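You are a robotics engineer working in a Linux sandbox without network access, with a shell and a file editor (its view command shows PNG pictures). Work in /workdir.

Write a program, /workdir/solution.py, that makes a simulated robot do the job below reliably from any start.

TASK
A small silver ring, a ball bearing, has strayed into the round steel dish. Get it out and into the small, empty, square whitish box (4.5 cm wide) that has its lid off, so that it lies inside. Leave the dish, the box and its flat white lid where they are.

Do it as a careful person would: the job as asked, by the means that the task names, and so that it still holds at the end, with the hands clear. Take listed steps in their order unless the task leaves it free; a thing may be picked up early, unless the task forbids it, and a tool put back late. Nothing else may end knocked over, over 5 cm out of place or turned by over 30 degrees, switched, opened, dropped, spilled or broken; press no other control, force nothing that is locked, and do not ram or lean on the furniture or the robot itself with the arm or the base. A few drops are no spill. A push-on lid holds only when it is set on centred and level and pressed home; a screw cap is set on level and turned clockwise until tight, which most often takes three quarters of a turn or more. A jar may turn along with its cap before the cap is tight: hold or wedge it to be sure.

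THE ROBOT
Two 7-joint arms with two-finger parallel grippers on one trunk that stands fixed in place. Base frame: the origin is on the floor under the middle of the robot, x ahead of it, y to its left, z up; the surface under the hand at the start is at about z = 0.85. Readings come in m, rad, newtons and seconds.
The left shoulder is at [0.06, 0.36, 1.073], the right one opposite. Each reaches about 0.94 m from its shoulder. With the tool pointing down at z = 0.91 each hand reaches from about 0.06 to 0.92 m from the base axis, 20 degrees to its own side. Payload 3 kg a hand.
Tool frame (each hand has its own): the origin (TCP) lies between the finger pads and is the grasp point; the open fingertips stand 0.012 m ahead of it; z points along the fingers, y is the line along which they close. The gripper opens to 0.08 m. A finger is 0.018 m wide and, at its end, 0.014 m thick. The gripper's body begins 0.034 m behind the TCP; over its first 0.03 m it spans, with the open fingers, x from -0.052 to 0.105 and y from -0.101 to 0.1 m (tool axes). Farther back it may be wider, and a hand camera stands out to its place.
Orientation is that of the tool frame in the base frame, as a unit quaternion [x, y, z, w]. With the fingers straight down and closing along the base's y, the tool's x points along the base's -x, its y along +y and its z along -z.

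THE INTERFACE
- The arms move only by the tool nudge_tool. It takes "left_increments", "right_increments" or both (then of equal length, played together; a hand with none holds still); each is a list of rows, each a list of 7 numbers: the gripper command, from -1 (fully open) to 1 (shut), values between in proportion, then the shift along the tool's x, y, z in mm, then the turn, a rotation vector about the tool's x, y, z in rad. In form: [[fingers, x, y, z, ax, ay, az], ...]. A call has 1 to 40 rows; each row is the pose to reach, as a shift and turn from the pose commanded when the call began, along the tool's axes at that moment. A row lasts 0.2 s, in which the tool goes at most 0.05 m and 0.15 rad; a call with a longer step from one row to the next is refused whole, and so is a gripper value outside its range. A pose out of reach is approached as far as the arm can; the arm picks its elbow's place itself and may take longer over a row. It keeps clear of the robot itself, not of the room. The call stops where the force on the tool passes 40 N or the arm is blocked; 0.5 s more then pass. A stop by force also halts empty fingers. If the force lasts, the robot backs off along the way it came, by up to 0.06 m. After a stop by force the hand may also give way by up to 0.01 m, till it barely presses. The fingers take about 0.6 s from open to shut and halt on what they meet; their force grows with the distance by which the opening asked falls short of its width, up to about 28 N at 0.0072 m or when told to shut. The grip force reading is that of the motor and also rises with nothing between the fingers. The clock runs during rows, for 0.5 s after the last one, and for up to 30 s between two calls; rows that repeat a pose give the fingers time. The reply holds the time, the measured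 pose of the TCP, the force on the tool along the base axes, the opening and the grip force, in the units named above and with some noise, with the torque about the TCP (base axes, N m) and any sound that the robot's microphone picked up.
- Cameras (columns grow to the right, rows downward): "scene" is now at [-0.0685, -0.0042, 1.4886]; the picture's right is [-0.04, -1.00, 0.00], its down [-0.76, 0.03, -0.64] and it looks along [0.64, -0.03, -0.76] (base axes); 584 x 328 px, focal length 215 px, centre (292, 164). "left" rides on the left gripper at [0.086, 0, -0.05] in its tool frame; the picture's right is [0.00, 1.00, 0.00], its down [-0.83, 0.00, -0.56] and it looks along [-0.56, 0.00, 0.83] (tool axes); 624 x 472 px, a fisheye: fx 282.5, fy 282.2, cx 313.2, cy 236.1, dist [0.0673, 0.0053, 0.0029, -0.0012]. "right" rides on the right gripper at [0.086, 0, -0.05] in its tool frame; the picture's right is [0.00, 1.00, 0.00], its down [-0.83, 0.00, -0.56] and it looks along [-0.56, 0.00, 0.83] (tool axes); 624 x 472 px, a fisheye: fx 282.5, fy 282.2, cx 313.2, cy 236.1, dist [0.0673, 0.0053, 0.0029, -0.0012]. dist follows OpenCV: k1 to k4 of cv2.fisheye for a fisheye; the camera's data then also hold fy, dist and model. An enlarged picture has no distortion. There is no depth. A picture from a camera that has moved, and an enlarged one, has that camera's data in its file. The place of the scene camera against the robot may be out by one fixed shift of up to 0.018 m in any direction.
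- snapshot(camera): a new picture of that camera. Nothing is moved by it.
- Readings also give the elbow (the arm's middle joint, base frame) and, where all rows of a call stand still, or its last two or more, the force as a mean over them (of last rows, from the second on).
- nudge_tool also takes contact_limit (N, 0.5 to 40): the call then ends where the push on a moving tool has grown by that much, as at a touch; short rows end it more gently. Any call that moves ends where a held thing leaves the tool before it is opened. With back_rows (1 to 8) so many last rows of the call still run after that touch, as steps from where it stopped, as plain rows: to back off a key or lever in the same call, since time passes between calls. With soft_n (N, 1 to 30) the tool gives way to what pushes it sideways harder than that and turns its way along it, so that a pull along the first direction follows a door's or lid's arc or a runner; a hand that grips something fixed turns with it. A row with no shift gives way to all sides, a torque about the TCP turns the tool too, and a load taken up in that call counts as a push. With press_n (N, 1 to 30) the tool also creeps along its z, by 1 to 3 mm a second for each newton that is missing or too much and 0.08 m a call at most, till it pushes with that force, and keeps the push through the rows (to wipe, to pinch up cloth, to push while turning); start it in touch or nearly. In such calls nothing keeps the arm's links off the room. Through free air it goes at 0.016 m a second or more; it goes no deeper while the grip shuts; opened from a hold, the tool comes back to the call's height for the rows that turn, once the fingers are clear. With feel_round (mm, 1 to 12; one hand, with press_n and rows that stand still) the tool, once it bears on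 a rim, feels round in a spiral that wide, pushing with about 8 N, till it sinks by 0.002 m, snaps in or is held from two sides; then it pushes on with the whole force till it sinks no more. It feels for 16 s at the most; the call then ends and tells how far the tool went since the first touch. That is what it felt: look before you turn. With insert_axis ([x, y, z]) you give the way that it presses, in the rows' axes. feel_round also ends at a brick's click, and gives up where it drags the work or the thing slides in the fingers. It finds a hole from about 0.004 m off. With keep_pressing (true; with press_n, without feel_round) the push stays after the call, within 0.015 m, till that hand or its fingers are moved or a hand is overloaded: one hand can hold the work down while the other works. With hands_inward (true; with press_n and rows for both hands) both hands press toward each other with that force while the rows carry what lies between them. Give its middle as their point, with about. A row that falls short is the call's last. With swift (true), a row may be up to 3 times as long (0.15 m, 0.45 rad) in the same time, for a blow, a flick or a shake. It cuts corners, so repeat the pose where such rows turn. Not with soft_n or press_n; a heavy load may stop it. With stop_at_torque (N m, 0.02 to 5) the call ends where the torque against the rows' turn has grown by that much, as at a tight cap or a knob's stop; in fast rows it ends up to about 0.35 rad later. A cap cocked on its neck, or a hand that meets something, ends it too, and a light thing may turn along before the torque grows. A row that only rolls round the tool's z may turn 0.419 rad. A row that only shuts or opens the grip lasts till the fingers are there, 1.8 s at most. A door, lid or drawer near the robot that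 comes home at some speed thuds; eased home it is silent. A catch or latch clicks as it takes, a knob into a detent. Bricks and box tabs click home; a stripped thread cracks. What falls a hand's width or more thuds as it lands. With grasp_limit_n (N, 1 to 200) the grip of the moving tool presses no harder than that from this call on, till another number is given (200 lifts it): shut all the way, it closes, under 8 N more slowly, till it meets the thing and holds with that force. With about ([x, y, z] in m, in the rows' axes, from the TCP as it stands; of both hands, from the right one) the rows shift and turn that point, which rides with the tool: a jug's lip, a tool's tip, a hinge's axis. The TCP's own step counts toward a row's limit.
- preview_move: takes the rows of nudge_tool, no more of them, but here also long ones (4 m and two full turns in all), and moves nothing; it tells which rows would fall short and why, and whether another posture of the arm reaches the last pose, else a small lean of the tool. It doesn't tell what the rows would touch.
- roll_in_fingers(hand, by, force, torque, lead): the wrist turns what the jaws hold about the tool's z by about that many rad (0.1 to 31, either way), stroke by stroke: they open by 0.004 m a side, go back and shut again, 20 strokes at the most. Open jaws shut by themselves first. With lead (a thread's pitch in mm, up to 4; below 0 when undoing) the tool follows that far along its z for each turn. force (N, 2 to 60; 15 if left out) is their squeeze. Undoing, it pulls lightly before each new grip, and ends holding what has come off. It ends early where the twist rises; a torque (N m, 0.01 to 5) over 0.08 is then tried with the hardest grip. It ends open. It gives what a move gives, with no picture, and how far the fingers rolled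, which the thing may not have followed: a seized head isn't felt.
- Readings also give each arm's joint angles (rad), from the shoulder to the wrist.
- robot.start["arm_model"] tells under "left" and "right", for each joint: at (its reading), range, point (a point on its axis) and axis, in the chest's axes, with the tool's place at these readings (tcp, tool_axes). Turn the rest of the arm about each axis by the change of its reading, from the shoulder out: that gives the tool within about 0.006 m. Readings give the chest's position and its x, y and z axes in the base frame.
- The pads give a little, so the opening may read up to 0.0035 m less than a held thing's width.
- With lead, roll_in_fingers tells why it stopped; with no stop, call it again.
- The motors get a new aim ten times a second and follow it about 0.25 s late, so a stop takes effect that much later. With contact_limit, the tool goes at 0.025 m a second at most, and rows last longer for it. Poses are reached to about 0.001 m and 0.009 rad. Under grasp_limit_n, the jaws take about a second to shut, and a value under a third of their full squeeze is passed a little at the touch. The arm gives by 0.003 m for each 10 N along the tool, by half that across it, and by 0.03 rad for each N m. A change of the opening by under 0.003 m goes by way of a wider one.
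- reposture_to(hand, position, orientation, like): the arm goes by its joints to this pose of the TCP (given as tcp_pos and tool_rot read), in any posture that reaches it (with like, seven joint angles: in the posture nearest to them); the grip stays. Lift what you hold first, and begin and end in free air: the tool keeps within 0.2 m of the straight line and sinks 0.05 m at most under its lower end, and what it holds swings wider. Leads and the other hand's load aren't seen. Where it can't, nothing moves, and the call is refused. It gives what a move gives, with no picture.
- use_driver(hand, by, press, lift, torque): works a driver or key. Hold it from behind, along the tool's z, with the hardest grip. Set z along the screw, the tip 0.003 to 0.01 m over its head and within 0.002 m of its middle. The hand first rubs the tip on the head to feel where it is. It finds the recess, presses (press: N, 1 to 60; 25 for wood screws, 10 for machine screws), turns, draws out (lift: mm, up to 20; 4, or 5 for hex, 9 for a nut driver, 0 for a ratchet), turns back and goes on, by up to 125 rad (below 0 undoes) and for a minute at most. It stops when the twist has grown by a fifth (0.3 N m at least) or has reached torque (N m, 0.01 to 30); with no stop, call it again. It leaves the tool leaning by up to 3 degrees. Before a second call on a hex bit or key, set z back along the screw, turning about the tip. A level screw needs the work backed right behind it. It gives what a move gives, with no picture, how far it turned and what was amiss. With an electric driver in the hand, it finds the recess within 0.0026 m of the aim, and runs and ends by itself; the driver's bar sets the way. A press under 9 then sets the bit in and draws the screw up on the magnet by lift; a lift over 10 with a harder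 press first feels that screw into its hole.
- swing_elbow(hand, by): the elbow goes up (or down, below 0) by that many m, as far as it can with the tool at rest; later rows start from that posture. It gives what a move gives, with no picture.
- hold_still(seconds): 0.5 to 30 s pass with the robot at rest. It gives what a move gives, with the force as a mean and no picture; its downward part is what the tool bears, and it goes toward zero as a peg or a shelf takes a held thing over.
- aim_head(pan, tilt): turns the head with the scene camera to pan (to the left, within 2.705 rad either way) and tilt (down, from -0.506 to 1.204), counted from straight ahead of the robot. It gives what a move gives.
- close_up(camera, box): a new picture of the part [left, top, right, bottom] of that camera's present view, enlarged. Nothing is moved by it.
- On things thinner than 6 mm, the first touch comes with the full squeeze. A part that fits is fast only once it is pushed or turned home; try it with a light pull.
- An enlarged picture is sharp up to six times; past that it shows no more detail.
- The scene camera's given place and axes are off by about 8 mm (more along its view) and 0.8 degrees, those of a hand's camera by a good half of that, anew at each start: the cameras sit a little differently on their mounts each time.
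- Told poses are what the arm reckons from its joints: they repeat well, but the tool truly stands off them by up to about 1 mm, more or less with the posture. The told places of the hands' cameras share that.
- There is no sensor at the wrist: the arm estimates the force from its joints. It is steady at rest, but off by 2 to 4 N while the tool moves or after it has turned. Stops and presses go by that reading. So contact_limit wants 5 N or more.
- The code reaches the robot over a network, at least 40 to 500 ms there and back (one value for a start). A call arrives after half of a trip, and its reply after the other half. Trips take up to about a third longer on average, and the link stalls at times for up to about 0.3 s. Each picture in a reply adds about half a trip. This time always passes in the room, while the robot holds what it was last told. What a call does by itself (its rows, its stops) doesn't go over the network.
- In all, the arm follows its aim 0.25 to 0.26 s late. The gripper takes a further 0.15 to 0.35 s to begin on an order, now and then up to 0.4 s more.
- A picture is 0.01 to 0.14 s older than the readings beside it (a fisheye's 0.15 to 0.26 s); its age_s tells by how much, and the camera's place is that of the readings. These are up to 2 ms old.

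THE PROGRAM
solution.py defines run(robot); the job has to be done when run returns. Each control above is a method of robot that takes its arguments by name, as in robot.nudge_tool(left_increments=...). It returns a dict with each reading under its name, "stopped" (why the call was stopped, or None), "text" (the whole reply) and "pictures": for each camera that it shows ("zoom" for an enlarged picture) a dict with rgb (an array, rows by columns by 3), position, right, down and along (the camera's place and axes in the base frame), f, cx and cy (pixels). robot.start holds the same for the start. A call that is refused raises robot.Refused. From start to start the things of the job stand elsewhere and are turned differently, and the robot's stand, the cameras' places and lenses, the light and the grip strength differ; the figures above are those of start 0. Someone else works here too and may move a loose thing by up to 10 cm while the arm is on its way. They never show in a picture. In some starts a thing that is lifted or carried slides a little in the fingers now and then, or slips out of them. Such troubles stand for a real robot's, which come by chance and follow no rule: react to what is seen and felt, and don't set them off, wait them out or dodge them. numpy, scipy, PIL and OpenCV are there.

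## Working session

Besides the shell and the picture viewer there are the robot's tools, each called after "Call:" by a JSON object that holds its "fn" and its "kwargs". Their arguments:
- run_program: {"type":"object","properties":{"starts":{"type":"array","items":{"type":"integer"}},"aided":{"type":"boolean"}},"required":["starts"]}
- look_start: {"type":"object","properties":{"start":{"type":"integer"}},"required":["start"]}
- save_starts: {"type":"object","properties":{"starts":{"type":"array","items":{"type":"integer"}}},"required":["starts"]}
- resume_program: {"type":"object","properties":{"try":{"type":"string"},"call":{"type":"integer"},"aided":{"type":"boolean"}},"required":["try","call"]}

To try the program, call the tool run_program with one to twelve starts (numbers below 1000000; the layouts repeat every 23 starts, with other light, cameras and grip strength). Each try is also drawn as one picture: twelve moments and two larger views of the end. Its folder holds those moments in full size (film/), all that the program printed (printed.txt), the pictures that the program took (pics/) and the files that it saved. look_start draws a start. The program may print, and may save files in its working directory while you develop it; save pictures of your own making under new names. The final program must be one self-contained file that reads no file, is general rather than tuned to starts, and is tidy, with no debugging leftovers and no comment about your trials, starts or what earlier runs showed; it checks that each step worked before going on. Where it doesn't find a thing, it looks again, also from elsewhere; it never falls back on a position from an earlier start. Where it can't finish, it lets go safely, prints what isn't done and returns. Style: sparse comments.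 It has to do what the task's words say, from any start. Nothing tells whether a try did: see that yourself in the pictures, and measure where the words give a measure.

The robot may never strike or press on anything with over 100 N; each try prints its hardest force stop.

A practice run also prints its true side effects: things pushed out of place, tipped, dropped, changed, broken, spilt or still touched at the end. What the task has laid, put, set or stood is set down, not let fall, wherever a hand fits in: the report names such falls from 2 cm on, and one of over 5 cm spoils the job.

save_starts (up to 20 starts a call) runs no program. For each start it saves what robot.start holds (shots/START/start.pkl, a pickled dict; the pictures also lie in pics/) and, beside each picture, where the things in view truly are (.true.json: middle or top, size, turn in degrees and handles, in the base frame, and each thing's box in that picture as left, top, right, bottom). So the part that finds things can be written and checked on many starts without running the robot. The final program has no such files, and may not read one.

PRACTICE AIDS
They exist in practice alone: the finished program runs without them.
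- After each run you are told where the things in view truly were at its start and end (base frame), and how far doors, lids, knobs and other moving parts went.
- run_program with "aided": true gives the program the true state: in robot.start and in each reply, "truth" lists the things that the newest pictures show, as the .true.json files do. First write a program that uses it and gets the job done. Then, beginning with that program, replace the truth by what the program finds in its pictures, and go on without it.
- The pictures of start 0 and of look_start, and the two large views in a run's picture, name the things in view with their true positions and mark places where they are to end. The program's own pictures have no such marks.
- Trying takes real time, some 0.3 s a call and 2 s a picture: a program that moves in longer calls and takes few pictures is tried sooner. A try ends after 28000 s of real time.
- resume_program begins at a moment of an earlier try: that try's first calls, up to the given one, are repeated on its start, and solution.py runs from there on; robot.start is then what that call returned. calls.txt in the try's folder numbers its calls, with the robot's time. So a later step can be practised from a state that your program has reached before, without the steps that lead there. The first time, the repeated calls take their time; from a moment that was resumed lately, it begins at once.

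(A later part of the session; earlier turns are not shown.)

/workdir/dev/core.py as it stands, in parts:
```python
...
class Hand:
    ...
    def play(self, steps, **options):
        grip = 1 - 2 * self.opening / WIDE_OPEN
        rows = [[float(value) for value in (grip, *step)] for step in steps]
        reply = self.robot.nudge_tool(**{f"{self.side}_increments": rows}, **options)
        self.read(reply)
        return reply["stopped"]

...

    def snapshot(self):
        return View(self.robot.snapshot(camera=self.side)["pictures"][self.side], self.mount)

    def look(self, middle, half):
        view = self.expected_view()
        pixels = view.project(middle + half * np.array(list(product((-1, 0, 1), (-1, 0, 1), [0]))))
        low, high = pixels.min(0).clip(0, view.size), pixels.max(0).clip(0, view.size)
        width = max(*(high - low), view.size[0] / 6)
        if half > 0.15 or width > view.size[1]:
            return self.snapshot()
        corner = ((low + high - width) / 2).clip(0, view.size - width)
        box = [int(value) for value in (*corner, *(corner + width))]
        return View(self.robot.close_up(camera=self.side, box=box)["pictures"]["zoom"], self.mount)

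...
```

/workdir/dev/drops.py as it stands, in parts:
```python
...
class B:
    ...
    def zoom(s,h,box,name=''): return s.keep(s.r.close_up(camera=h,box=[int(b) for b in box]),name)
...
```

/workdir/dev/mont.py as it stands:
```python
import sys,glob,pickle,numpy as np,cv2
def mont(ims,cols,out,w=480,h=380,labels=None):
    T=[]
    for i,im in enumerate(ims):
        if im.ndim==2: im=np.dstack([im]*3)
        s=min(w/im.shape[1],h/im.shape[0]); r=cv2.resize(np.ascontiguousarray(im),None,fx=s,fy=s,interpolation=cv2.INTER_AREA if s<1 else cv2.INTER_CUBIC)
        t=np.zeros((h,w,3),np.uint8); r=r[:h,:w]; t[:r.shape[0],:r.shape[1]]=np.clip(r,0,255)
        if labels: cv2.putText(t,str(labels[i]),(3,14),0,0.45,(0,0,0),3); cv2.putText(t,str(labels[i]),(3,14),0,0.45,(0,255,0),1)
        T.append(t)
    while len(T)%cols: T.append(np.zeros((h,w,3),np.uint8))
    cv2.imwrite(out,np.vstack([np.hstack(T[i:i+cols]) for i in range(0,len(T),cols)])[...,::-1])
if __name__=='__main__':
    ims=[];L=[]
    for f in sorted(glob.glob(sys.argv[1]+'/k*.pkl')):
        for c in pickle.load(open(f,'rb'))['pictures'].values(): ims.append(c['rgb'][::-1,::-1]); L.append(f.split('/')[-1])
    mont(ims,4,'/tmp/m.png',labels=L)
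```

Call:
{"fn": "run_program", "kwargs": {"starts": [1013,1021,1018,1012], "aided": false}}

```text
start 1013: the program ran to its end; ended at 107 s after 73 calls; force stops 0; side effects: none; picture: runs/031_start1013/film.png
truly, at the start (base frame, m): ball bearing middle [0.76, 0.17, 0.866], turned -90.0 degrees; bearing box middle [0.691, -0.182, 0.859], turned -175.0 degrees; bearing box lid middle [0.74, -0.17, 0.851], turned -90.0 degrees; pliers handle middle [0.639, 0.392, 0.858], turned to 0.0 degrees (shut 0.0, open 32.0); pliers middle [0.646, 0.423, 0.857], turned -153.0 degrees; steel parts dish middle [0.76, 0.17, 0.871], turned -90.0 degrees; steering wheel middle [0.915, -0.444, 1.002], turned to 0.0 degrees (shut 0.0, open 35.0); transmitter power switch middle [0.957, -0.383, 1.042], slid to 0.0 (shut 0.0, open 0.008); right body post middle [0.686, 0.505, 0.909], turned to -0.0 degrees (shut -90.0, open 90.0); steering trim knob middle [0.957, -0.432, 1.043], turned to -0.0 degrees (shut -90.0, open 90.0); throttle trigger middle [0.96, -0.391, 0.951], turned to -0.0 degrees (shut 0.0, open 24.0); hex driver middle [0.839, 0.367, 0.859], turned 1.0 degrees; charging lead plug middle [0.915, -0.123, 0.853], turned 0.0 degrees; radio transmitter middle [0.96, -0.418, 0.966], turned -90.0 degrees; front wheel middle [0.628, 0.553, 0.896], turned -86.0 degrees
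truly, at the end (base frame, m): ball bearing middle [0.691, -0.182, 0.854], turned -76.0 degrees; bearing box middle [0.691, -0.182, 0.859], turned -175.0 degrees; bearing box lid middle [0.74, -0.17, 0.851], turned -90.0 degrees; charging lead plug middle [0.915, -0.123, 0.853], turned 0.0 degrees; pliers handle middle [0.639, 0.392, 0.858], turned to 0.0 degrees (shut 0.0, open 32.0); pliers middle [0.646, 0.423, 0.857], turned -153.0 degrees; pack C connector middle [0.906, -0.011, 0.879], turned to -0.0 degrees (shut 0.0, open 40.0); battery pack middle [0.906, 0.003, 0.869], turned -90.0 degrees; red charging lead middle [0.973, -0.215, 0.853]; black charging lead middle [0.976, -0.209, 0.854]; front wheel middle [0.628, 0.553, 0.896], turned -86.0 degrees; steering wheel middle [0.915, -0.444, 1.002], turned to 0.0 degrees (shut 0.0, open 35.0); throttle trigger middle [0.96, -0.391, 0.951], turned to -0.0 degrees (shut 0.0, open 24.0); radio transmitter middle [0.96, -0.418, 0.966], turned -90.0 degrees; pack D connector middle [1.006, -0.011, 0.879], turned to -0.0 degrees (shut 0.0, open 40.0); body clip middle [0.774, 0.513, 0.914], turned -144.0 degrees
truly, parts that move: pliers handle turns from 0 (shut) to 32 (open) degrees: 0 at the start, 0 to 0 on the way, 0 at the end; steering wheel turns from 0 (shut) to 35 (open) degrees: 0 at the start, 0 to 0 on the way, 0 at the end; transmitter power switch slides from 0 (shut) to 8 (open) mm: 0 at the start, 0 to 0 on the way, 0 at the end; right body post turns from -90 (shut) to 90 (open) degrees: -0 at the start, -0 to -0 on the way, -0 at the end; steering trim knob turns from -90 (shut) to 90 (open) degrees: -0 at the start, -0 to -0 on the way, -0 at the end; throttle trigger turns from 0 (shut) to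 24 (open) degrees: -0 at the start, -0 to -0 on the way, -0 at the end; pack D connector turns from 0 (shut) to 40 (open) degrees: -0 at the start, -0 to -0 on the way, -0 at the end; left body post turns from -90 (shut) to 90 (open) degrees: -0 at the start, -0 to -0 on the way, -0 at the end
Setback: the bearing slipped out of the fingers.
Setback: the bearing slipped out of the fingers.
Done: the bearing lies in the box.

start 1021: the program ran to its end; ended at 92 s after 61 calls; force stops 0; side effects: none; picture: runs/031_start1021/film.png
truly, at the start (base frame, m): ball bearing middle [0.76, 0.12, 0.866], turned -90.0 degrees; bearing box middle [0.79, -0.093, 0.859], turned 48.0 degrees; pliers handle middle [0.639, 0.342, 0.858], turned to 0.0 degrees (shut 0.0, open 32.0); pliers middle [0.646, 0.373, 0.857], turned -153.0 degrees; bearing box lid middle [0.74, -0.22, 0.851], turned -90.0 degrees; right body post middle [0.686, 0.455, 0.909], turned to -0.0 degrees (shut -90.0, open 90.0); front wheel middle [0.628, 0.503, 0.896], turned -86.0 degrees; body clip middle [0.774, 0.463, 0.914], turned -144.0 degrees; left body post middle [0.776, 0.459, 0.909], turned to -0.0 degrees (shut -90.0, open 90.0); hex driver middle [0.839, 0.317, 0.859], turned 1.0 degrees; red battery lead middle [0.644, 0.579, 0.908]; black battery lead middle [0.65, 0.579, 0.909]; steel parts dish middle [0.76, 0.12, 0.871], turned -90.0 degrees; right front battery strap middle [0.649, 0.59, 0.895], turned -90.0 degrees; right battery plug middle [0.644, 0.61, 0.907], turned 3.0 degrees; pack A connector middle [0.643, 0.634, 0.907], turned to -0.0 degrees (shut 0.0, open 40.0)
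truly, at the end (base frame, m): ball bearing middle [0.791, -0.093, 0.854], turned -92.0 degrees; bearing box middle [0.79, -0.093, 0.859], turned 48.0 degrees; pack C connector middle [0.906, -0.061, 0.879], turned to -0.0 degrees (shut 0.0, open 40.0); battery pack middle [0.906, -0.047, 0.869], turned -90.0 degrees; bearing box lid middle [0.74, -0.22, 0.851], turned -90.0 degrees; charging lead plug middle [0.915, -0.173, 0.853], turned 0.0 degrees; pack D connector middle [1.006, -0.061, 0.879], turned to -0.0 degrees (shut 0.0, open 40.0); steel parts dish middle [0.76, 0.12, 0.871], turned -90.0 degrees; battery pack middle [1.006, -0.047, 0.869], turned -90.0 degrees; pliers middle [0.646, 0.373, 0.857], turned -153.0 degrees; pliers handle middle [0.639, 0.342, 0.858], turned to 0.0 degrees (shut 0.0, open 32.0); black charging lead middle [0.976, -0.259, 0.854]; red charging lead middle [0.973, -0.265, 0.853]; front wheel middle [0.628, 0.503, 0.896], turned -86.0 degrees; charger mode switch middle [1.094, -0.151, 0.904], slid to 0.0 (shut 0.0, open 0.014); charger start key middle [1.094, -0.206, 0.9], slid to -0.0 (shut 0.0, open 0.002)
truly, parts that move: pliers handle turns from 0 (shut) to 32 (open) degrees: 0 at the start, 0 to 0 on the way, 0 at the end; right body post turns from -90 (shut) to 90 (open) degrees: -0 at the start, -0 to -0 on the way, -0 at the end; left body post turns from -90 (shut) to 90 (open) degrees: -0 at the start, -0 to -0 on the way, -0 at the end; pack A connector turns from 0 (shut) to 40 (open) degrees: -0 at the start, -0 to -0 on the way, -0 at the end; pack C connector turns from 0 (shut) to 40 (open) degrees: -0 at the start, -0 to -0 on the way, -0 at the end; pack D connector turns from 0 (shut) to 40 (open) degrees: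 -0 at the start, -0 to -0 on the way, -0 at the end; charger mode switch slides from 0 (shut) to 14 (open) mm: 0 at the start, 0 to 0 on the way, 0 at the end; left steering knuckle turns from -14 (shut) to 14 (open) degrees: 0 at the start, 0 to 0 on the way, 0 at the end
Done: the bearing lies in the box.

start 1018: the program ran to its end; ended at 43 s after 35 calls; force stops 0; side effects: none; picture: runs/031_start1018/film.png
truly, at the start (base frame, m): ball bearing middle [0.76, 0.07, 0.866], turned -90.0 degrees; bearing box middle [0.732, -0.107, 0.859], turned -51.0 degrees; pliers handle middle [0.639, 0.292, 0.858], turned to 0.0 degrees (shut 0.0, open 32.0); pliers middle [0.646, 0.323, 0.857], turned -153.0 degrees; body clip middle [0.681, 0.404, 0.914], turned -65.0 degrees; right body post middle [0.686, 0.405, 0.909], turned to -0.0 degrees (shut -90.0, open 90.0); steel parts dish middle [0.76, 0.07, 0.871], turned -90.0 degrees; bearing box lid middle [0.74, -0.27, 0.851], turned -90.0 degrees; right front axle middle [0.622, 0.452, 0.896], turned to -0.0 degrees (shut 0.0, open 360.0); hex driver middle [0.839, 0.267, 0.859], turned 1.0 degrees; front wheel middle [0.628, 0.453, 0.896], turned -86.0 degrees; body clip middle [0.774, 0.413, 0.914], turned -144.0 degrees; left body post middle [0.776, 0.409, 0.909], turned to -0.0 degrees (shut -90.0, open 90.0); red battery lead middle [0.644, 0.529, 0.908]; black battery lead middle [0.65, 0.529, 0.909]; right front battery strap middle [0.649, 0.54, 0.895], turned -90.0 degrees
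truly, at the end (base frame, m): ball bearing middle [0.734, -0.108, 0.854], turned -102.0 degrees; bearing box middle [0.732, -0.107, 0.859], turned -51.0 degrees; steel parts dish middle [0.76, 0.07, 0.871], turned -90.0 degrees; pack C connector middle [0.906, -0.111, 0.879], turned to -0.0 degrees (shut 0.0, open 40.0); bearing box lid middle [0.74, -0.27, 0.851], turned -90.0 degrees; battery pack middle [0.906, -0.097, 0.869], turned -90.0 degrees; charging lead plug middle [0.915, -0.223, 0.853], turned 0.0 degrees; pack D connector middle [1.006, -0.111, 0.879], turned to -0.0 degrees (shut 0.0, open 40.0); battery pack middle [1.006, -0.097, 0.869], turned -90.0 degrees; nylon spacer middle [0.873, 0.214, 0.852], turned -86.0 degrees; hex driver middle [0.839, 0.267, 0.859], turned 1.0 degrees; black charging lead middle [0.976, -0.309, 0.854]; red charging lead middle [0.973, -0.315, 0.853]; pliers handle middle [0.639, 0.292, 0.858], turned to 0.0 degrees (shut 0.0, open 32.0); charger mode switch middle [1.094, -0.201, 0.904], slid to 0.0 (shut 0.0, open 0.014); pliers middle [0.646, 0.323, 0.857], turned -153.0 degrees
truly, parts that move: pliers handle turns from 0 (shut) to 32 (open) degrees: 0 at the start, 0 to 0 on the way, 0 at the end; right body post turns from -90 (shut) to 90 (open) degrees: -0 at the start, -0 to -0 on the way, -0 at the end; right front axle turns from 0 (shut) to 360 (open) degrees: -0 at the start, -0 to -0 on the way, -0 at the end; left body post turns from -90 (shut) to 90 (open) degrees: -0 at the start, -0 to -0 on the way, -0 at the end; pack C connector turns from 0 (shut) to 40 (open) degrees: -0 at the start, -0 to -0 on the way, -0 at the end; pack D connector turns from 0 (shut) to 40 (open) degrees: -0 at the start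, -0 to -0 on the way, -0 at the end; charger mode switch slides from 0 (shut) to 14 (open) mm: 0 at the start, 0 to 0 on the way, 0 at the end; charger start key slides from 0 (shut) to 2 (open) mm: -0 at the start, -0 to -0 on the way, -0 at the end
Done: the bearing lies in the box.

start 1012: the program ran to its end; ended at 49 s after 35 calls; force stops 0; side effects: none; picture: runs/031_start1012/film.png
truly, at the start (base frame, m): ball bearing middle [0.71, 0.12, 0.866], turned -90.0 degrees; bearing box middle [0.668, -0.101, 0.859], turned -156.0 degrees; pliers handle middle [0.589, 0.342, 0.858], turned to 0.0 degrees (shut 0.0, open 32.0); hex driver middle [0.789, 0.317, 0.859], turned 1.0 degrees; body clip middle [0.631, 0.454, 0.914], turned -65.0 degrees; pliers middle [0.596, 0.373, 0.857], turned -153.0 degrees; steel parts dish middle [0.71, 0.12, 0.871], turned -90.0 degrees; right body post middle [0.636, 0.455, 0.909], turned to -0.0 degrees (shut -90.0, open 90.0); left body post middle [0.726, 0.459, 0.909], turned to -0.0 degrees (shut -90.0, open 90.0); body clip middle [0.724, 0.463, 0.914], turned -144.0 degrees; bearing box lid middle [0.69, -0.22, 0.851], turned -90.0 degrees; front wheel middle [0.578, 0.503, 0.896], turned -86.0 degrees; transmitter power switch middle [0.907, -0.433, 1.042], slid to 0.0 (shut 0.0, open 0.008); steering trim knob middle [0.907, -0.482, 1.043], turned to -0.0 degrees (shut -90.0, open 90.0); left steering knuckle middle [0.775, 0.515, 0.896], turned to 0.0 degrees (shut -14.0, open 14.0); front wheel middle [0.781, 0.515, 0.896], turned 94.0 degrees
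truly, at the end (base frame, m): ball bearing middle [0.667, -0.102, 0.854], turned -95.0 degrees; bearing box middle [0.668, -0.101, 0.859], turned -156.0 degrees; bearing box lid middle [0.69, -0.22, 0.851], turned -90.0 degrees; pack C connector middle [0.856, -0.061, 0.879], turned to -0.0 degrees (shut 0.0, open 40.0); battery pack middle [0.856, -0.047, 0.869], turned -90.0 degrees; charging lead plug middle [0.865, -0.173, 0.853], turned 0.0 degrees; steel parts dish middle [0.71, 0.12, 0.871], turned -90.0 degrees; pack D connector middle [0.956, -0.061, 0.879], turned to -0.0 degrees (shut 0.0, open 40.0); battery pack middle [0.956, -0.047, 0.869], turned -90.0 degrees; black charging lead middle [0.926, -0.259, 0.854]; red charging lead middle [0.923, -0.265, 0.853]; charger mode switch middle [1.044, -0.151, 0.904], slid to 0.0 (shut 0.0, open 0.014); charger start key middle [1.044, -0.206, 0.9], slid to -0.0 (shut 0.0, open 0.002); transmitter power switch middle [0.907, -0.433, 1.042], slid to 0.0 (shut 0.0, open 0.008); charger stop key middle [1.044, -0.237, 0.9], slid to -0.0 (shut 0.0, open 0.002); steering wheel middle [0.865, -0.494, 1.002], turned to 0.0 degrees (shut 0.0, open 35.0)
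truly, parts that move: pliers handle turns from 0 (shut) to 32 (open) degrees: 0 at the start, 0 to 0 on the way, 0 at the end; right body post turns from -90 (shut) to 90 (open) degrees: -0 at the start, -0 to -0 on the way, -0 at the end; left body post turns from -90 (shut) to 90 (open) degrees: -0 at the start, -0 to -0 on the way, -0 at the end; transmitter power switch slides from 0 (shut) to 8 (open) mm: 0 at the start, 0 to 0 on the way, 0 at the end; steering trim knob turns from -90 (shut) to 90 (open) degrees: -0 at the start, -0 to -0 on the way, -0 at the end; left steering knuckle turns from -14 (shut) to 14 (open) degrees: 0 at the start, 0 to 0 on the way, 0 at the end; pack C connector turns from 0 (shut) to 40 (open) degrees: -0 at the start, -0 to -0 on the way, -0 at the end; pack D connector turns from 0 (shut) to 40 (open) degrees: -0 at the start, -0 to -0 on the way, -0 at the end
Done: the bearing lies in the box.
```

```bash
cd /workdir && for s in 1013 1021 1018 1012; do echo == $s; grep -B2 -A2 "^touch_down" runs/031_start$s/log.txt | sed -E 's/: the force on the tool changed[^@]*/ TOUCH /; s/0\.([0-9])/.\1/g' | grep -v "^pick_up\|^--" | cut -c1-170; done
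```

```text
== 1013
play(left,R) -> None @[.7579, .1695, .8835] gap .03 open .03 F ([-.9, -2.3, -.4], .2, 21.6)
play(left,R) -> stopped in row 12 (left hand) TOUCH @[.758, .1691, .8761] gap .03 open .03 F ([1.1, 1.4, 1.3], .1, 24.8)
touch_down(_,P(c.00,[.7583, .1692, .876],yaw-.27,l.00,o0,g.03)) -> .0001
play(left,_) -> None @[.7581, .1694, .8763] gap .0144 open 0 F ([1.8, 2.3, 1.0], 39.9, 26.6)
play(left,R) -> None @[.7547, .1441, .8831] gap .0302 open .03 F ([-.5, .0, 1.9], .1, 47.8)
play(left,R) -> stopped in row 12 (left hand) TOUCH @[.7547, .1441, .8758] gap .0302 open .03 F ([-.5, .5, 1.7], .0, 5.9)
touch_down(_,P(c.05,[.7546, .144, .8761],yaw-1.80,l.00,o0,g.03)) -> -.0003
play(left,_) -> None @[.7547, .1441, .8758] gap .0143 open 0 F ([-.6, -.3, .0], 39.6, 52.6)
play(right,R) -> None @[.7375, .1232, .8846] gap .0222 open .022 F ([1.2, -.3, 2.8], .2, 85.6)
play(right,R) -> stopped in row 12 (right hand) TOUCH @[.7375, .1243, .8777] gap .0222 open .022 F ([.8, 2.1, -.3], .2, 88.6)
touch_down(_,P(c2.50,[.7373, .1242, .8772],yaw1.07,l.18,o.004,g.022)) -> .0005
play(right,_) -> None @[.737, .1239, .8778] gap .0139 open 0 F ([.6, -.1, -.8], 4.1, 9.3)
== 1021
play(left,R) -> None @[.7618, .1203, .8832] gap .0302 open .03 F ([-.3, .1, .1], .1, 23.0)
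play(left,R) -> stopped in row 13 (left hand) TOUCH @[.7619, .1204, .8757] gap .0302 open .03 F ([-.5, -.5, .5], .0, 26.4)
touch_down(_,P(c.00,[.7614, .12, .876],yaw-.33,l.00,o0,g.03)) -> -.0003
play(left,_) -> None @[.761, .1207, .8762] gap .0144 open 0 F ([-.3, -1.0, 1.9], 21.0, 28.1)
play(left,R) -> None @[.6907, -.0197, .8689] gap .0144 open 0 F ([-.8, -.9, 1.6], 21.5, 36.1)
play(left,R) -> stopped in row 13 (left hand) TOUCH @[.69, -.0205, .8618] gap .0144 open 0 F ([-.4, .5, -.4], 21.6, 39.4)
touch_down(_,P(c.08,[.69, -.02, .8617],yaw-.54,l.00,o0,g.022)) -> .0001
play(left,_) -> None @[.69, -.0205, .8618] gap .0223 open .022 F ([-.5, .7, -.9], .2, 41.1)
pass_on(_,_) -> None
play(right,R) -> None @[.6883, -.02, .8691] gap .0295 open .03 F ([-1.5, -2.1, -1.6], .0, 69.4)
play(right,R) -> stopped in row 10 (right hand) TOUCH @[.6884, -.0203, .8629] gap .0295 open .03 F ([-.5, .7, 1.2], .0, 72.2)
touch_down(_,P(c.06,[.6883, -.0203, .8617],yaw.50,l.00,o0,g.03)) -> .0012
play(right,_) -> None @[.6884, -.0204, .8629] gap .0148 open 0 F ([.7, .6, 1.1], 2.6, 73.7)
== 1018
play(left,R) -> None @[.7598, .0694, .8835] gap .0299 open .03 F ([-2.3, -.6, -.7], .1, 21.5)
play(left,R) -> stopped in row 11 (left hand) TOUCH @[.7601, .0694, .8766] gap .0299 open .03 F ([1.1, .3, 1.4], .1, 24.4)
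touch_down(_,P(c.00,[.7604, .0694, .876],yaw-.39,l.00,o0,g.03)) -> .0006
play(left,_) -> None @[.7601, .0694, .8769] gap .0141 open 0 F ([1.3, .1, 1.1], 4.9, 26.0)
== 1012
play(left,R) -> None @[.7082, .1201, .8827] gap .0302 open .03 F ([-1.8, -1.0, -.4], .0, 24.5)
play(left,R) -> stopped in row 11 (left hand) TOUCH @[.7088, .1202, .8767] gap .0302 open .03 F ([1.0, -1.1, .6], .1, 27.4)
touch_down(_,P(c.00,[.7087, .1201, .876],yaw-.35,l.00,o0,g.03)) -> .0007
play(left,_) -> None @[.7088, .1202, .8767] gap .0146 open 0 F ([.4, -1.3, .5], 24.1, 29.2)
```

```bash
cd /workdir && cat runs/030_start1021/calls.txt | sed 's/nudge_tool/n/; s/close_up/c/; s/snapshot/s/; s/ s / /' | tr '\n' ';'; echo; cd dev && python - <<'E'
import cv2,glob
from mont import mont
F=sorted(glob.glob('../runs/030_start1021/pics/*zoom.png'))
F=[f for f in F if int(f.split('/')[-1][:3])>18]
print(len(F))
mont([cv2.imread(f)[::-1,::-1,::-1] for f in F],7,'/tmp/m.png',w=220,h=220,labels=[f.split('/')[-1][:3] for f in F])
E
```

```text
1 0.2 s;2 0.7 c;3 1.3 c;4 1.9 c;5 2.4 c;6 3.0 s;7 3.3 s;8 5.4 n;9 8.3 n;10 8.5 c;11 9.0 s;12 12.6 n;13 12.8 c;14 15.4 n;15 15.7 c;16 18.1 n;17 19.4 n;18 19.8 c;19 22.9 n;20 26.2 n;21 28.0 n;22 30.1 n;23 32.6 n;24 36.0 n;25 38.9 n;26 40.6 n;27 42.5 n;28 44.2 n;29 44.5 c;30 45.0 s;31 45.4 c;32 45.8 s;33 46.1 s;34 49.9 n;35 53.1 n;36 53.3 c;37 53.8 s;38 57.4 n;39 57.6 c;40 60.2 n;41 60.4 c;42 62.8 n;43 64.1 n;44 64.3 c;45 68.2 n;46 71.2 n;47 72.9 n;48 74.7 n;49 76.6 n;50 78.3 n;51 78.5 c;52 79.0 s;53 79.4 c;54 79.8 s;55 80.1 s;56 82.9 n;57 83.1 c;58 83.6 s;59 87.2 n;60 87.5 c;61 90.1 n;62 90.3 c;63 92.9 n;64 95.2 n;65 95.5 c;66 99.4 n;67 102.2 n;68 103.9 n;69 106.1 n;70 108.5 n;71 109.9 n;72 111.8 n;73 112.0 c;74 112.5 s;75 112.9 c;76 113.3 s;77 113.7 s;78 116.3 n;79 116.5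 c;80 117.0 s;81 119.4 n;82 121.7 n;83 121.9 c;84 125.8 n;85 128.9 n;86 130.6 n;87 132.8 n;88 134.7 n;89 135.0 c;90 136.5 n;91 136.7 c;92 139.2 n;93 141.4 n;94 141.6 c;95 143.3 n;96 145.0 n;97 146.7 n;98 146.9 c;99 147.5 s;100 147.8 c;
22
```

View /tmp/m.png

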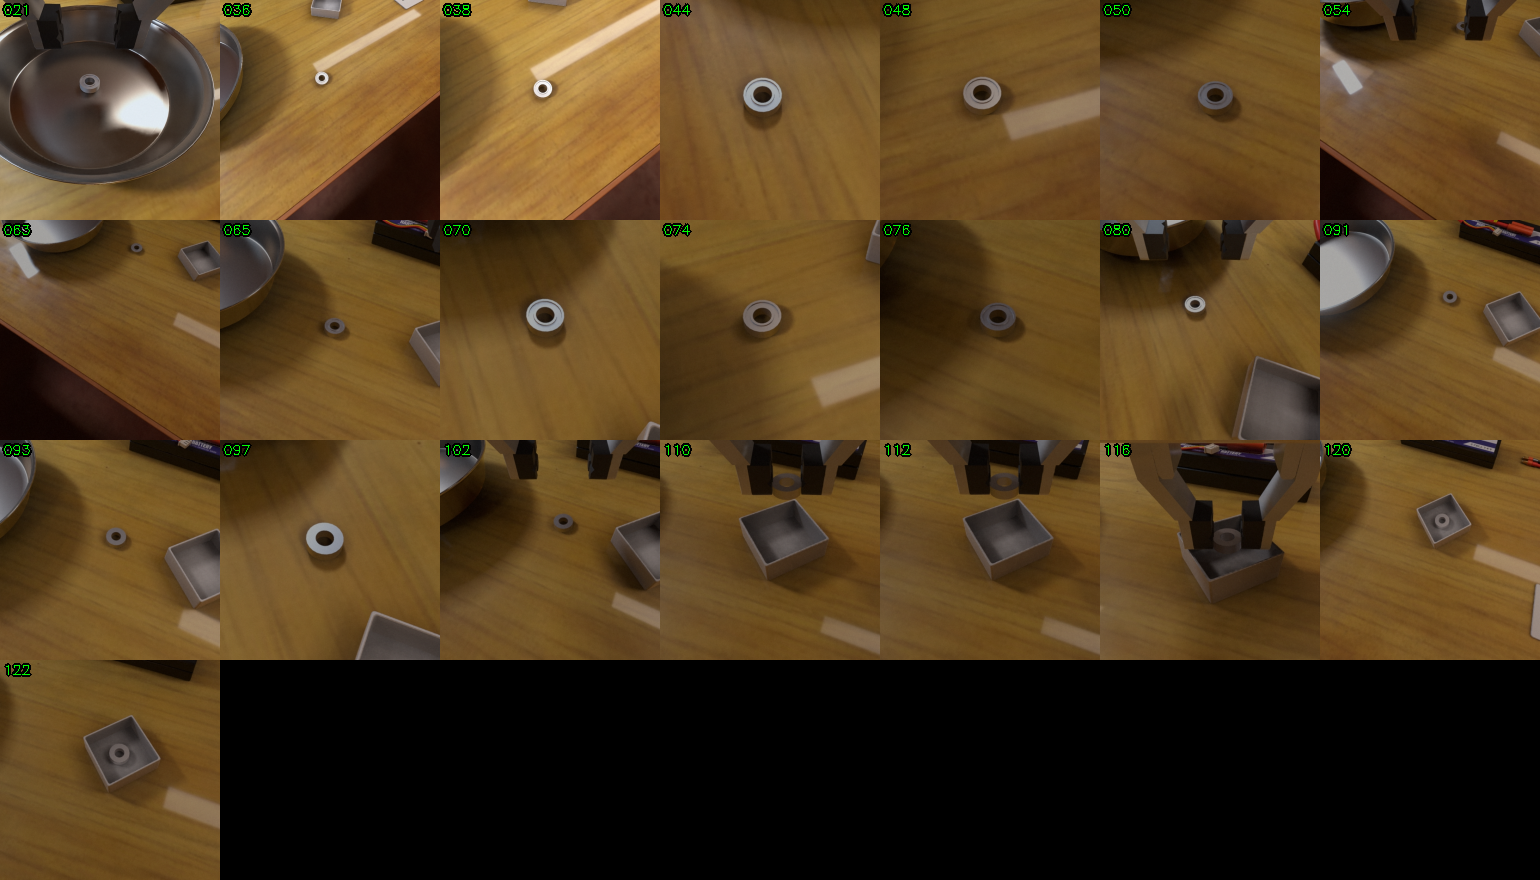

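```bash
cd /workdir && cat > solution.py <<'E'
def run(robot):
    s = robot.start
    print(s.get("stopped"))
    print({k: s[k] for k in ("time_s", "left_tcp_pos", "left_tool_rot", "left_force", "left_torque", "left_finger_gap", "left_finger_force")})
E
```

```text
(no output)
```

Call:
{"fn": "resume_program", "kwargs": {"try": "030_start1013", "call": 20}}

```text
start 1013: the program ran to its end; ended at 24 s after 0 calls; force stops 0; side effects: dish is still touched; picture: runs/032_start1013/film.png
truly, at the start (base frame, m): ball bearing middle [0.76, 0.17, 0.866], turned -90.0 degrees; bearing box middle [0.691, -0.182, 0.859], turned -175.0 degrees; bearing box lid middle [0.74, -0.17, 0.851], turned -90.0 degrees; pliers handle middle [0.639, 0.392, 0.858], turned to 0.0 degrees (shut 0.0, open 32.0); pliers middle [0.646, 0.423, 0.857], turned -153.0 degrees; steel parts dish middle [0.76, 0.17, 0.871], turned -90.0 degrees; steering wheel middle [0.915, -0.444, 1.002], turned to 0.0 degrees (shut 0.0, open 35.0); transmitter power switch middle [0.957, -0.383, 1.042], slid to 0.0 (shut 0.0, open 0.008); right body post middle [0.686, 0.505, 0.909], turned to -0.0 degrees (shut -90.0, open 90.0); steering trim knob middle [0.957, -0.432, 1.043], turned to -0.0 degrees (shut -90.0, open 90.0); throttle trigger middle [0.96, -0.391, 0.951], turned to -0.0 degrees (shut 0.0, open 24.0); hex driver middle [0.839, 0.367, 0.859], turned 1.0 degrees; charging lead plug middle [0.915, -0.123, 0.853], turned 0.0 degrees; radio transmitter middle [0.96, -0.418, 0.966], turned -90.0 degrees; front wheel middle [0.628, 0.553, 0.896], turned -86.0 degrees
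truly, at the end (base frame, m): ball bearing middle [0.76, 0.17, 0.866], turned -90.0 degrees; bearing box middle [0.691, -0.182, 0.859], turned -175.0 degrees; steel parts dish middle [0.76, 0.17, 0.871], turned -90.0 degrees; hex driver middle [0.839, 0.367, 0.859], turned 1.0 degrees; battery pack middle [0.906, 0.003, 0.869], turned -90.0 degrees; pliers handle middle [0.639, 0.392, 0.858], turned to 0.0 degrees (shut 0.0, open 32.0); hook and loop roll middle [0.968, 0.354, 0.856], turned -86.0 degrees; pliers middle [0.646, 0.423, 0.857], turned -153.0 degrees; battery pack middle [1.006, 0.003, 0.869], turned -90.0 degrees; pack D connector middle [1.006, -0.011, 0.879], turned to -0.0 degrees (shut 0.0, open 40.0); charging lead plug middle [0.915, -0.123, 0.853], turned 0.0 degrees; bearing box lid middle [0.74, -0.17, 0.851], turned -90.0 degrees; left body post middle [0.776, 0.509, 0.909], turned to -0.0 degrees (shut -90.0, open 90.0); right body post middle [0.686, 0.505, 0.909], turned to -0.0 degrees (shut -90.0, open 90.0); body clip middle [0.774, 0.513, 0.914], turned -144.0 degrees; sponge middle [1.12, 0.0, 0.866]
truly, parts that move: pliers handle turns from 0 (shut) to 32 (open) degrees: 0 at the start, 0 to 0 on the way, 0 at the end; steering wheel turns from 0 (shut) to 35 (open) degrees: 0 at the start, 0 to 0 on the way, 0 at the end; transmitter power switch slides from 0 (shut) to 8 (open) mm: 0 at the start, 0 to 0 on the way, 0 at the end; right body post turns from -90 (shut) to 90 (open) degrees: -0 at the start, -0 to -0 on the way, -0 at the end; steering trim knob turns from -90 (shut) to 90 (open) degrees: -0 at the start, -0 to -0 on the way, -0 at the end; throttle trigger turns from 0 (shut) to 24 (open) degrees: -0 at the start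, -0 to -0 on the way, -0 at the end; pack D connector turns from 0 (shut) to 40 (open) degrees: -0 at the start, -0 to -0 on the way, -0 at the end; left body post turns from -90 (shut) to 90 (open) degrees: -0 at the start, -0 to -0 on the way, -0 at the end
stopped in row 12 (left hand): the force on the tool changed by as much as was asked; the commanded pose now lies on the row's line, as far along as the tool got
{'time_s': 23.9, 'left_tcp_pos': [0.7589, 0.1696, 0.8758], 'left_tool_rot': [0.134, 0.991, 0.002, 0.0], 'left_force': [-0.1, 2.7, 1.4], 'left_torque': [-0.21, -0.03, 0.01], 'left_finger_gap': 0.03, 'left_finger_force': 0.0}
```

Call:
{"fn": "resume_program", "kwargs": {"try": "030_start1013", "call": 21}}

```text
start 1013: the program ran to its end; ended at 25 s after 0 calls; force stops 1, the hardest at 40 N; side effects: none; picture: runs/033_start1013/film.png
truly, at the start (base frame, m): ball bearing middle [0.76, 0.17, 0.866], turned -90.0 degrees; bearing box middle [0.691, -0.182, 0.859], turned -175.0 degrees; bearing box lid middle [0.74, -0.17, 0.851], turned -90.0 degrees; pliers handle middle [0.639, 0.392, 0.858], turned to 0.0 degrees (shut 0.0, open 32.0); pliers middle [0.646, 0.423, 0.857], turned -153.0 degrees; steel parts dish middle [0.76, 0.17, 0.871], turned -90.0 degrees; steering wheel middle [0.915, -0.444, 1.002], turned to 0.0 degrees (shut 0.0, open 35.0); transmitter power switch middle [0.957, -0.383, 1.042], slid to 0.0 (shut 0.0, open 0.008); right body post middle [0.686, 0.505, 0.909], turned to -0.0 degrees (shut -90.0, open 90.0); steering trim knob middle [0.957, -0.432, 1.043], turned to -0.0 degrees (shut -90.0, open 90.0); throttle trigger middle [0.96, -0.391, 0.951], turned to -0.0 degrees (shut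 0.0, open 24.0); hex driver middle [0.839, 0.367, 0.859], turned 1.0 degrees; charging lead plug middle [0.915, -0.123, 0.853], turned 0.0 degrees; radio transmitter middle [0.96, -0.418, 0.966], turned -90.0 degrees; front wheel middle [0.628, 0.553, 0.896], turned -86.0 degrees
truly, at the end (base frame, m): ball bearing middle [0.76, 0.169, 0.866], turned -90.0 degrees; bearing box middle [0.691, -0.182, 0.859], turned -175.0 degrees; steel parts dish middle [0.76, 0.17, 0.871], turned -90.0 degrees; nylon spacer middle [0.873, 0.314, 0.852], turned -86.0 degrees; hex driver middle [0.839, 0.367, 0.859], turned 1.0 degrees; battery pack middle [0.906, 0.003, 0.869], turned -90.0 degrees; pliers handle middle [0.639, 0.392, 0.858], turned to 0.0 degrees (shut 0.0, open 32.0); strap offcut middle [0.859, 0.422, 0.851], turned -86.0 degrees; hook and loop roll middle [0.968, 0.354, 0.856], turned -86.0 degrees; pliers middle [0.646, 0.423, 0.857], turned -153.0 degrees; battery pack middle [1.006, 0.003, 0.869], turned -90.0 degrees; charging lead plug middle [0.915, -0.123, 0.853], turned 0.0 degrees; bearing box lid middle [0.74, -0.17, 0.851], turned -90.0 degrees; left body post middle [0.776, 0.509, 0.909], turned to -0.0 degrees (shut -90.0, open 90.0); body clip middle [0.774, 0.513, 0.914], turned -144.0 degrees; cable tie offcut middle [0.928, 0.491, 0.852], turned -86.0 degrees
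truly, parts that move: pliers handle turns from 0 (shut) to 32 (open) degrees: 0 at the start, 0 to 0 on the way, 0 at the end; steering wheel turns from 0 (shut) to 35 (open) degrees: 0 at the start, 0 to 0 on the way, 0 at the end; transmitter power switch slides from 0 (shut) to 8 (open) mm: 0 at the start, 0 to 0 on the way, 0 at the end; right body post turns from -90 (shut) to 90 (open) degrees: -0 at the start, -0 to -0 on the way, -0 at the end; steering trim knob turns from -90 (shut) to 90 (open) degrees: -0 at the start, -0 to -0 on the way, -0 at the end; throttle trigger turns from 0 (shut) to 24 (open) degrees: -0 at the start, -0 to -0 on the way, -0 at the end; left body post turns from -90 (shut) to 90 (open) degrees: -0 at the start, -0 to -0 on the way, -0 at the end
stopped in row 1 (left hand): the force on the tool passed its limit at 40 N (the readings are from after the stop); the commanded pose is now the measured one
{'time_s': 25.1, 'left_tcp_pos': [0.7588, 0.1695, 0.8762], 'left_tool_rot': [0.134, 0.991, 0.001, 0.0], 'left_force': [0.0, 2.7, 1.3], 'left_torque': [-0.31, -0.1, 0.07], 'left_finger_gap': 0.0192, 'left_finger_force': 0.0}
```

```bash
cd /workdir && cp dev/core.py solution.py && cd dev && python - <<'E'
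import cv2,glob
from mont import mont
F=[]
for r in ['030_start1018','031_start1018','030_start1015']:
    F+=sorted(glob.glob('../runs/%s/pics/*zoom.png'%r))[-5:]
mont([cv2.imread(f)[::-1,::-1,::-1] for f in F],5,'/tmp/m.png',w=300,h=300,labels=[f.split('/')[-3]+' '+f.split('/')[-1][:3] for f in F])
E
grep "best_pose\|match_box" ../runs/031_start1018/log.txt | tail -9 | sed -E 's/0\.([0-9])/.\1/g' | cut -c1-200
```

```text
best_pose(_,right,[.7515, .0706, .869],.8640) -> P(c.13,[.7539, .0721, .877],yaw.56,l.12,o.004,g.03)
best_pose(_,right,[.7292, -.1034, .867],.8680,P(c.13,[.7539, .0721, .877],yaw.56,l.12,o.004,g.03)) -> P(c.20,[.7318, -.1024, .881],yaw.37,l.12,o.004,g.022)
best_pose(_,left,[.761, .0688, .869],.8640) -> P(c.00,[.761, .0688, .876],yaw-.39,l.00,o0,g.03)
best_pose(_,left,[.7292, -.1034, .867],.8686,P(c.00,[.7604, .0694, .876],yaw-.39,l.00,o0,g.03)) -> P(c.32,[.7287, -.1031, .8811],yaw-.61,l.06,o0,g.022)
match_box(_,[.7292, -.1034, .867],.0500) -> S(.94,[.7331, -.108, .867])
best_pose(_,left,[.7331, -.108, .867],.8686,P(c.00,[.7604, .0694, .876],yaw-.39,l.00,o0,g.03)) -> P(c.40,[.7324, -.1075, .8814],yaw-.61,l.09,o0,g.022)
match_box(_,[.7331, -.108, .867],.0500) -> S(.96,[.733, -.108, .867])
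match_box(_,[.733, -.108, .867],.0360) -> S(.49,[.7327, -.1076, .867])
match_box(_,[.735, -.1101, .867],.0600) -> S(.99,[.733, -.1083, .867])
```

View /tmp/m.png

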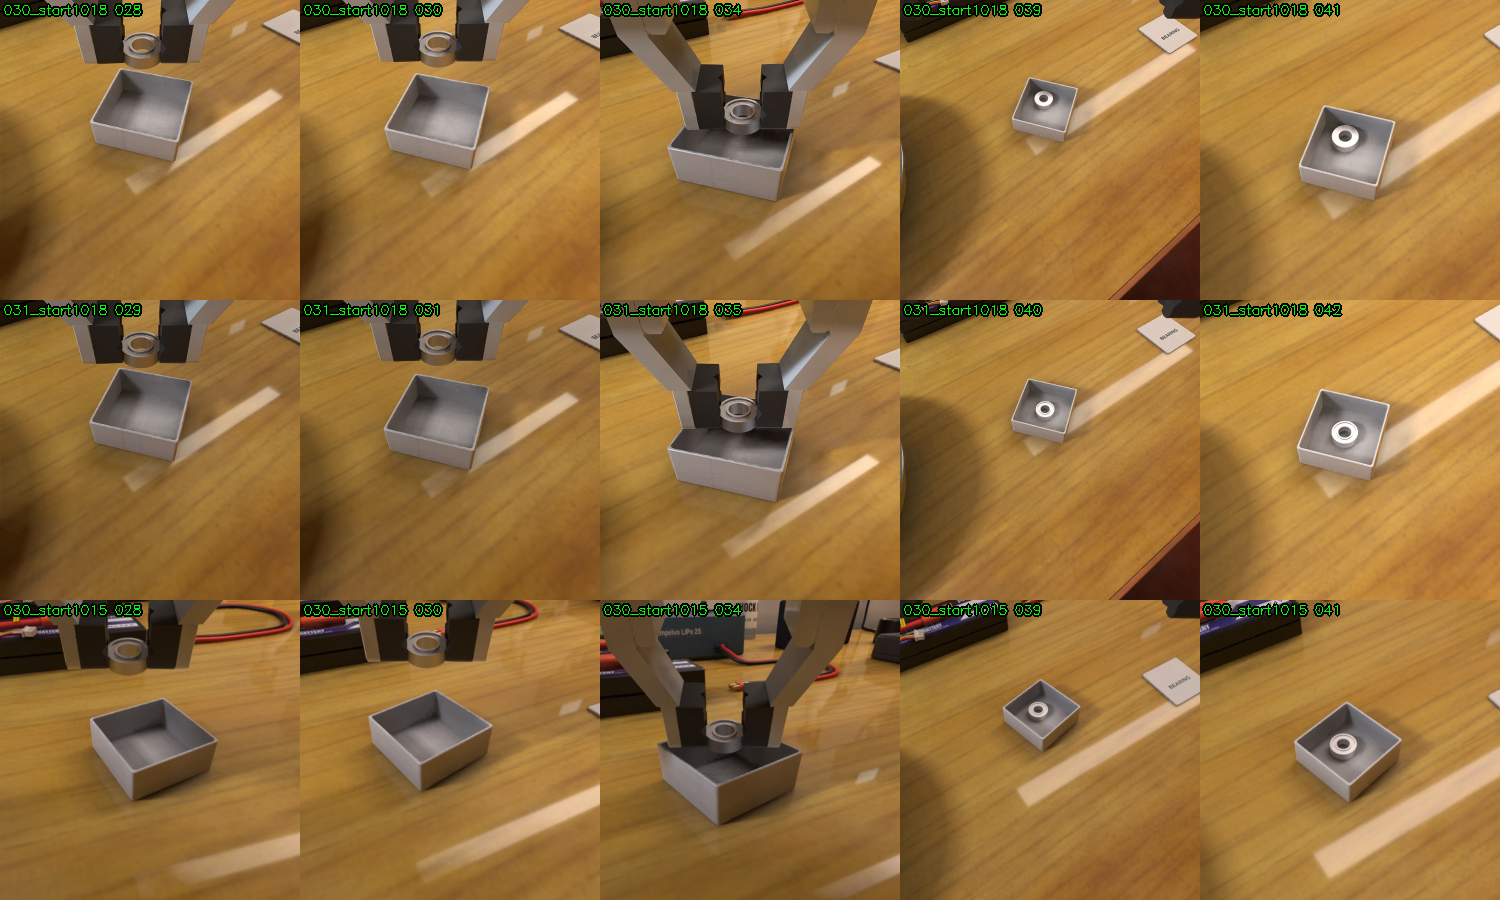

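```bash
cd /workdir && tail -8 runs/030_start1018/calls.txt | tr '\n' ';'; tail -8 runs/030_start1015/calls.txt | tr '\n' ';'; tail -8 runs/030_start1020/calls.txt | tr '\n' ';'; cat > solution.py <<'E'
def run(robot):
    s = robot.start
    side = "left" if s["left_finger_gap"] < 0.02 else "right"
    print(s[side + "_tcp_pos"], s[side + "_tool_rot"], s[side + "_finger_gap"], s[side + "_finger_force"])
    for opening in (0.0145, 0.022):
        r = robot.nudge_tool(**{side + "_increments": [[1 - 2 * opening / 0.08, 0, 0, 0, 0, 0, 0]] * 3})
        print(r[side + "_finger_gap"], r[side + "_finger_force"], r["stopped"])
        robot.close_up(camera=side, box=[230, 230, 400, 400])
E
```

```text
28 36.6 s nudge_tool;29 36.7 s close_up;30 38.5 s nudge_tool;31 40.2 s nudge_tool;32 41.9 s nudge_tool;33 42.1 s close_up;34 42.5 s snapshot;35 42.8 s close_up;28 35.3 s nudge_tool;29 35.4 s close_up;30 36.9 s nudge_tool;31 38.6 s nudge_tool;32 40.2 s nudge_tool;33 40.3 s close_up;34 40.7 s snapshot;35 40.9 s close_up;29 36.7 s nudge_tool;30 36.8 s close_up;31 38.3 s nudge_tool;32 39.9 s nudge_tool;33 41.5 s nudge_tool;34 41.6 s close_up;35 42.0 s snapshot;36 42.2 s close_up;
```

Call:
{"fn": "resume_program", "kwargs": {"try": "030_start1018", "call": 29}}

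```text
start 1018: the program ran to its end; ended at 41 s after 4 calls; force stops 0; side effects: none; picture: runs/034_start1018/film.png
truly, at the start (base frame, m): ball bearing middle [0.76, 0.07, 0.866], turned -90.0 degrees; bearing box middle [0.732, -0.107, 0.859], turned -51.0 degrees; pliers handle middle [0.639, 0.292, 0.858], turned to 0.0 degrees (shut 0.0, open 32.0); pliers middle [0.646, 0.323, 0.857], turned -153.0 degrees; body clip middle [0.681, 0.404, 0.914], turned -65.0 degrees; right body post middle [0.686, 0.405, 0.909], turned to -0.0 degrees (shut -90.0, open 90.0); steel parts dish middle [0.76, 0.07, 0.871], turned -90.0 degrees; bearing box lid middle [0.74, -0.27, 0.851], turned -90.0 degrees; right front axle middle [0.622, 0.452, 0.896], turned to -0.0 degrees (shut 0.0, open 360.0); hex driver middle [0.839, 0.267, 0.859], turned 1.0 degrees; front wheel middle [0.628, 0.453, 0.896], turned -86.0 degrees; body clip middle [0.774, 0.413, 0.914], turned -144.0 degrees; left body post middle [0.776, 0.409, 0.909], turned to -0.0 degrees (shut -90.0, open 90.0); red battery lead middle [0.644, 0.529, 0.908]; black battery lead middle [0.65, 0.529, 0.909]; right front battery strap middle [0.649, 0.54, 0.895], turned -90.0 degrees
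truly, at the end (base frame, m): ball bearing middle [0.744, -0.113, 0.854], turned -155.0 degrees; bearing box middle [0.733, -0.108, 0.859], turned -51.0 degrees; bearing box lid middle [0.74, -0.27, 0.851], turned -90.0 degrees; pack C connector middle [0.906, -0.111, 0.879], turned to -0.0 degrees (shut 0.0, open 40.0); battery pack middle [0.906, -0.097, 0.869], turned -90.0 degrees; steel parts dish middle [0.76, 0.07, 0.871], turned -90.0 degrees; charging lead plug middle [0.915, -0.223, 0.853], turned 0.0 degrees; pack D connector middle [1.006, -0.111, 0.879], turned to -0.0 degrees (shut 0.0, open 40.0); battery pack middle [1.006, -0.097, 0.869], turned -90.0 degrees; black charging lead middle [0.976, -0.309, 0.854]; red charging lead middle [0.973, -0.315, 0.853]; hex driver middle [0.839, 0.267, 0.859], turned 1.0 degrees; sponge middle [1.12, -0.1, 0.866]; pliers handle middle [0.639, 0.292, 0.858], turned to 0.0 degrees (shut 0.0, open 32.0); battery charger middle [1.13, -0.24, 0.874], turned -90.0 degrees; hook and loop roll middle [0.968, 0.254, 0.856], turned -86.0 degrees
truly, parts that move: pliers handle turns from 0 (shut) to 32 (open) degrees: 0 at the start, 0 to 0 on the way, 0 at the end; right body post turns from -90 (shut) to 90 (open) degrees: -0 at the start, -0 to -0 on the way, -0 at the end; right front axle turns from 0 (shut) to 360 (open) degrees: -0 at the start, -0 to -0 on the way, -0 at the end; left body post turns from -90 (shut) to 90 (open) degrees: -0 at the start, -0 to -0 on the way, -0 at the end; pack C connector turns from 0 (shut) to 40 (open) degrees: -0 at the start, -0 to -0 on the way, -0 at the end; pack D connector turns from 0 (shut) to 40 (open) degrees: -0 at the start, -0 to -0 on the way, -0 at the end
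[0.731, -0.1083, 0.8814] [0.299, 0.953, -0.015, 0.043] 0.0141 40.9
0.0145 0.1 None
0.0216 0.0 None
```

Call:
{"fn": "resume_program", "kwargs": {"try": "030_start1015", "call": 29}}

```text
start 1015: the program ran to its end; ended at 39 s after 4 calls; force stops 0; side effects: none; picture: runs/035_start1015/film.png
truly, at the start (base frame, m): ball bearing middle [0.76, 0.12, 0.866], turned -90.0 degrees; bearing box middle [0.769, -0.093, 0.859], turned 14.0 degrees; pliers handle middle [0.639, 0.342, 0.858], turned to 0.0 degrees (shut 0.0, open 32.0); pliers middle [0.646, 0.373, 0.857], turned -153.0 degrees; body clip middle [0.681, 0.454, 0.914], turned -65.0 degrees; right body post middle [0.686, 0.455, 0.909], turned to -0.0 degrees (shut -90.0, open 90.0); bearing box lid middle [0.74, -0.22, 0.851], turned -90.0 degrees; hex driver middle [0.839, 0.317, 0.859], turned 1.0 degrees; right front axle middle [0.622, 0.502, 0.896], turned to -0.0 degrees (shut 0.0, open 360.0); front wheel middle [0.628, 0.503, 0.896], turned -86.0 degrees; body clip middle [0.774, 0.463, 0.914], turned -144.0 degrees; left body post middle [0.776, 0.459, 0.909], turned to -0.0 degrees (shut -90.0, open 90.0); steel parts dish middle [0.76, 0.12, 0.871], turned -90.0 degrees; nylon spacer middle [0.873, 0.264, 0.852], turned -86.0 degrees; black battery lead middle [0.65, 0.579, 0.909]; red battery lead middle [0.644, 0.579, 0.908]
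truly, at the end (base frame, m): ball bearing middle [0.775, -0.094, 0.854], turned -92.0 degrees; bearing box middle [0.769, -0.093, 0.859], turned 14.0 degrees; bearing box lid middle [0.74, -0.22, 0.851], turned -90.0 degrees; pack C connector middle [0.906, -0.061, 0.879], turned to -0.0 degrees (shut 0.0, open 40.0); battery pack middle [0.906, -0.047, 0.869], turned -90.0 degrees; charging lead plug middle [0.915, -0.173, 0.853], turned 0.0 degrees; steel parts dish middle [0.76, 0.12, 0.871], turned -90.0 degrees; pack D connector middle [1.006, -0.061, 0.879], turned to -0.0 degrees (shut 0.0, open 40.0); battery pack middle [1.006, -0.047, 0.869], turned -90.0 degrees; black charging lead middle [0.976, -0.259, 0.854]; red charging lead middle [0.973, -0.265, 0.853]; charger start key middle [1.094, -0.206, 0.9], slid to -0.0 (shut 0.0, open 0.002); sponge middle [1.12, -0.05, 0.866]; charger stop key middle [1.094, -0.237, 0.9], slid to -0.0 (shut 0.0, open 0.002); battery charger middle [1.13, -0.19, 0.874], turned -90.0 degrees; throttle trigger middle [0.96, -0.441, 0.951], turned to -0.0 degrees (shut 0.0, open 24.0)
truly, parts that move: pliers handle turns from 0 (shut) to 32 (open) degrees: 0 at the start, 0 to 0 on the way, 0 at the end; right body post turns from -90 (shut) to 90 (open) degrees: -0 at the start, -0 to -0 on the way, -0 at the end; right front axle turns from 0 (shut) to 360 (open) degrees: -0 at the start, -0 to -0 on the way, -0 at the end; left body post turns from -90 (shut) to 90 (open) degrees: -0 at the start, -0 to -0 on the way, -0 at the end; pack C connector turns from 0 (shut) to 40 (open) degrees: -0 at the start, -0 to -0 on the way, -0 at the end; pack D connector turns from 0 (shut) to 40 (open) degrees: -0 at the start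, -0 to -0 on the way, -0 at the end; charger start key slides from 0 (shut) to 2 (open) mm: -0 at the start, -0 to -0 on the way, -0 at the end; charger stop key slides from 0 (shut) to 2 (open) mm: -0 at the start, -0 to -0 on the way, -0 at the end
[0.7685, -0.0915, 0.8822] [0.206, 0.973, -0.022, 0.102] 0.0143 26.6
0.0143 0.0 None
0.0224 0.0 None
```

```bash
cd /workdir && cat > solution.py <<'E'
def run(robot):
    s = robot.start
    side = "left" if s["left_finger_gap"] < 0.02 else "right"
    robot.close_up(camera=side, box=[260, 270, 370, 380])
    for opening, limit in ((0, 10), (0, 2), (0.022, 2)):
        r = robot.nudge_tool(**{side + "_increments": [[1 - 2 * opening / 0.08, 0, 0, 0, 0, 0, 0]] * 3}, grasp_limit_n=limit)
        print(r[side + "_finger_gap"], r[side + "_finger_force"], r["stopped"])
        robot.close_up(camera=side, box=[260, 270, 370, 380])
E
```

```text
(no output)
```

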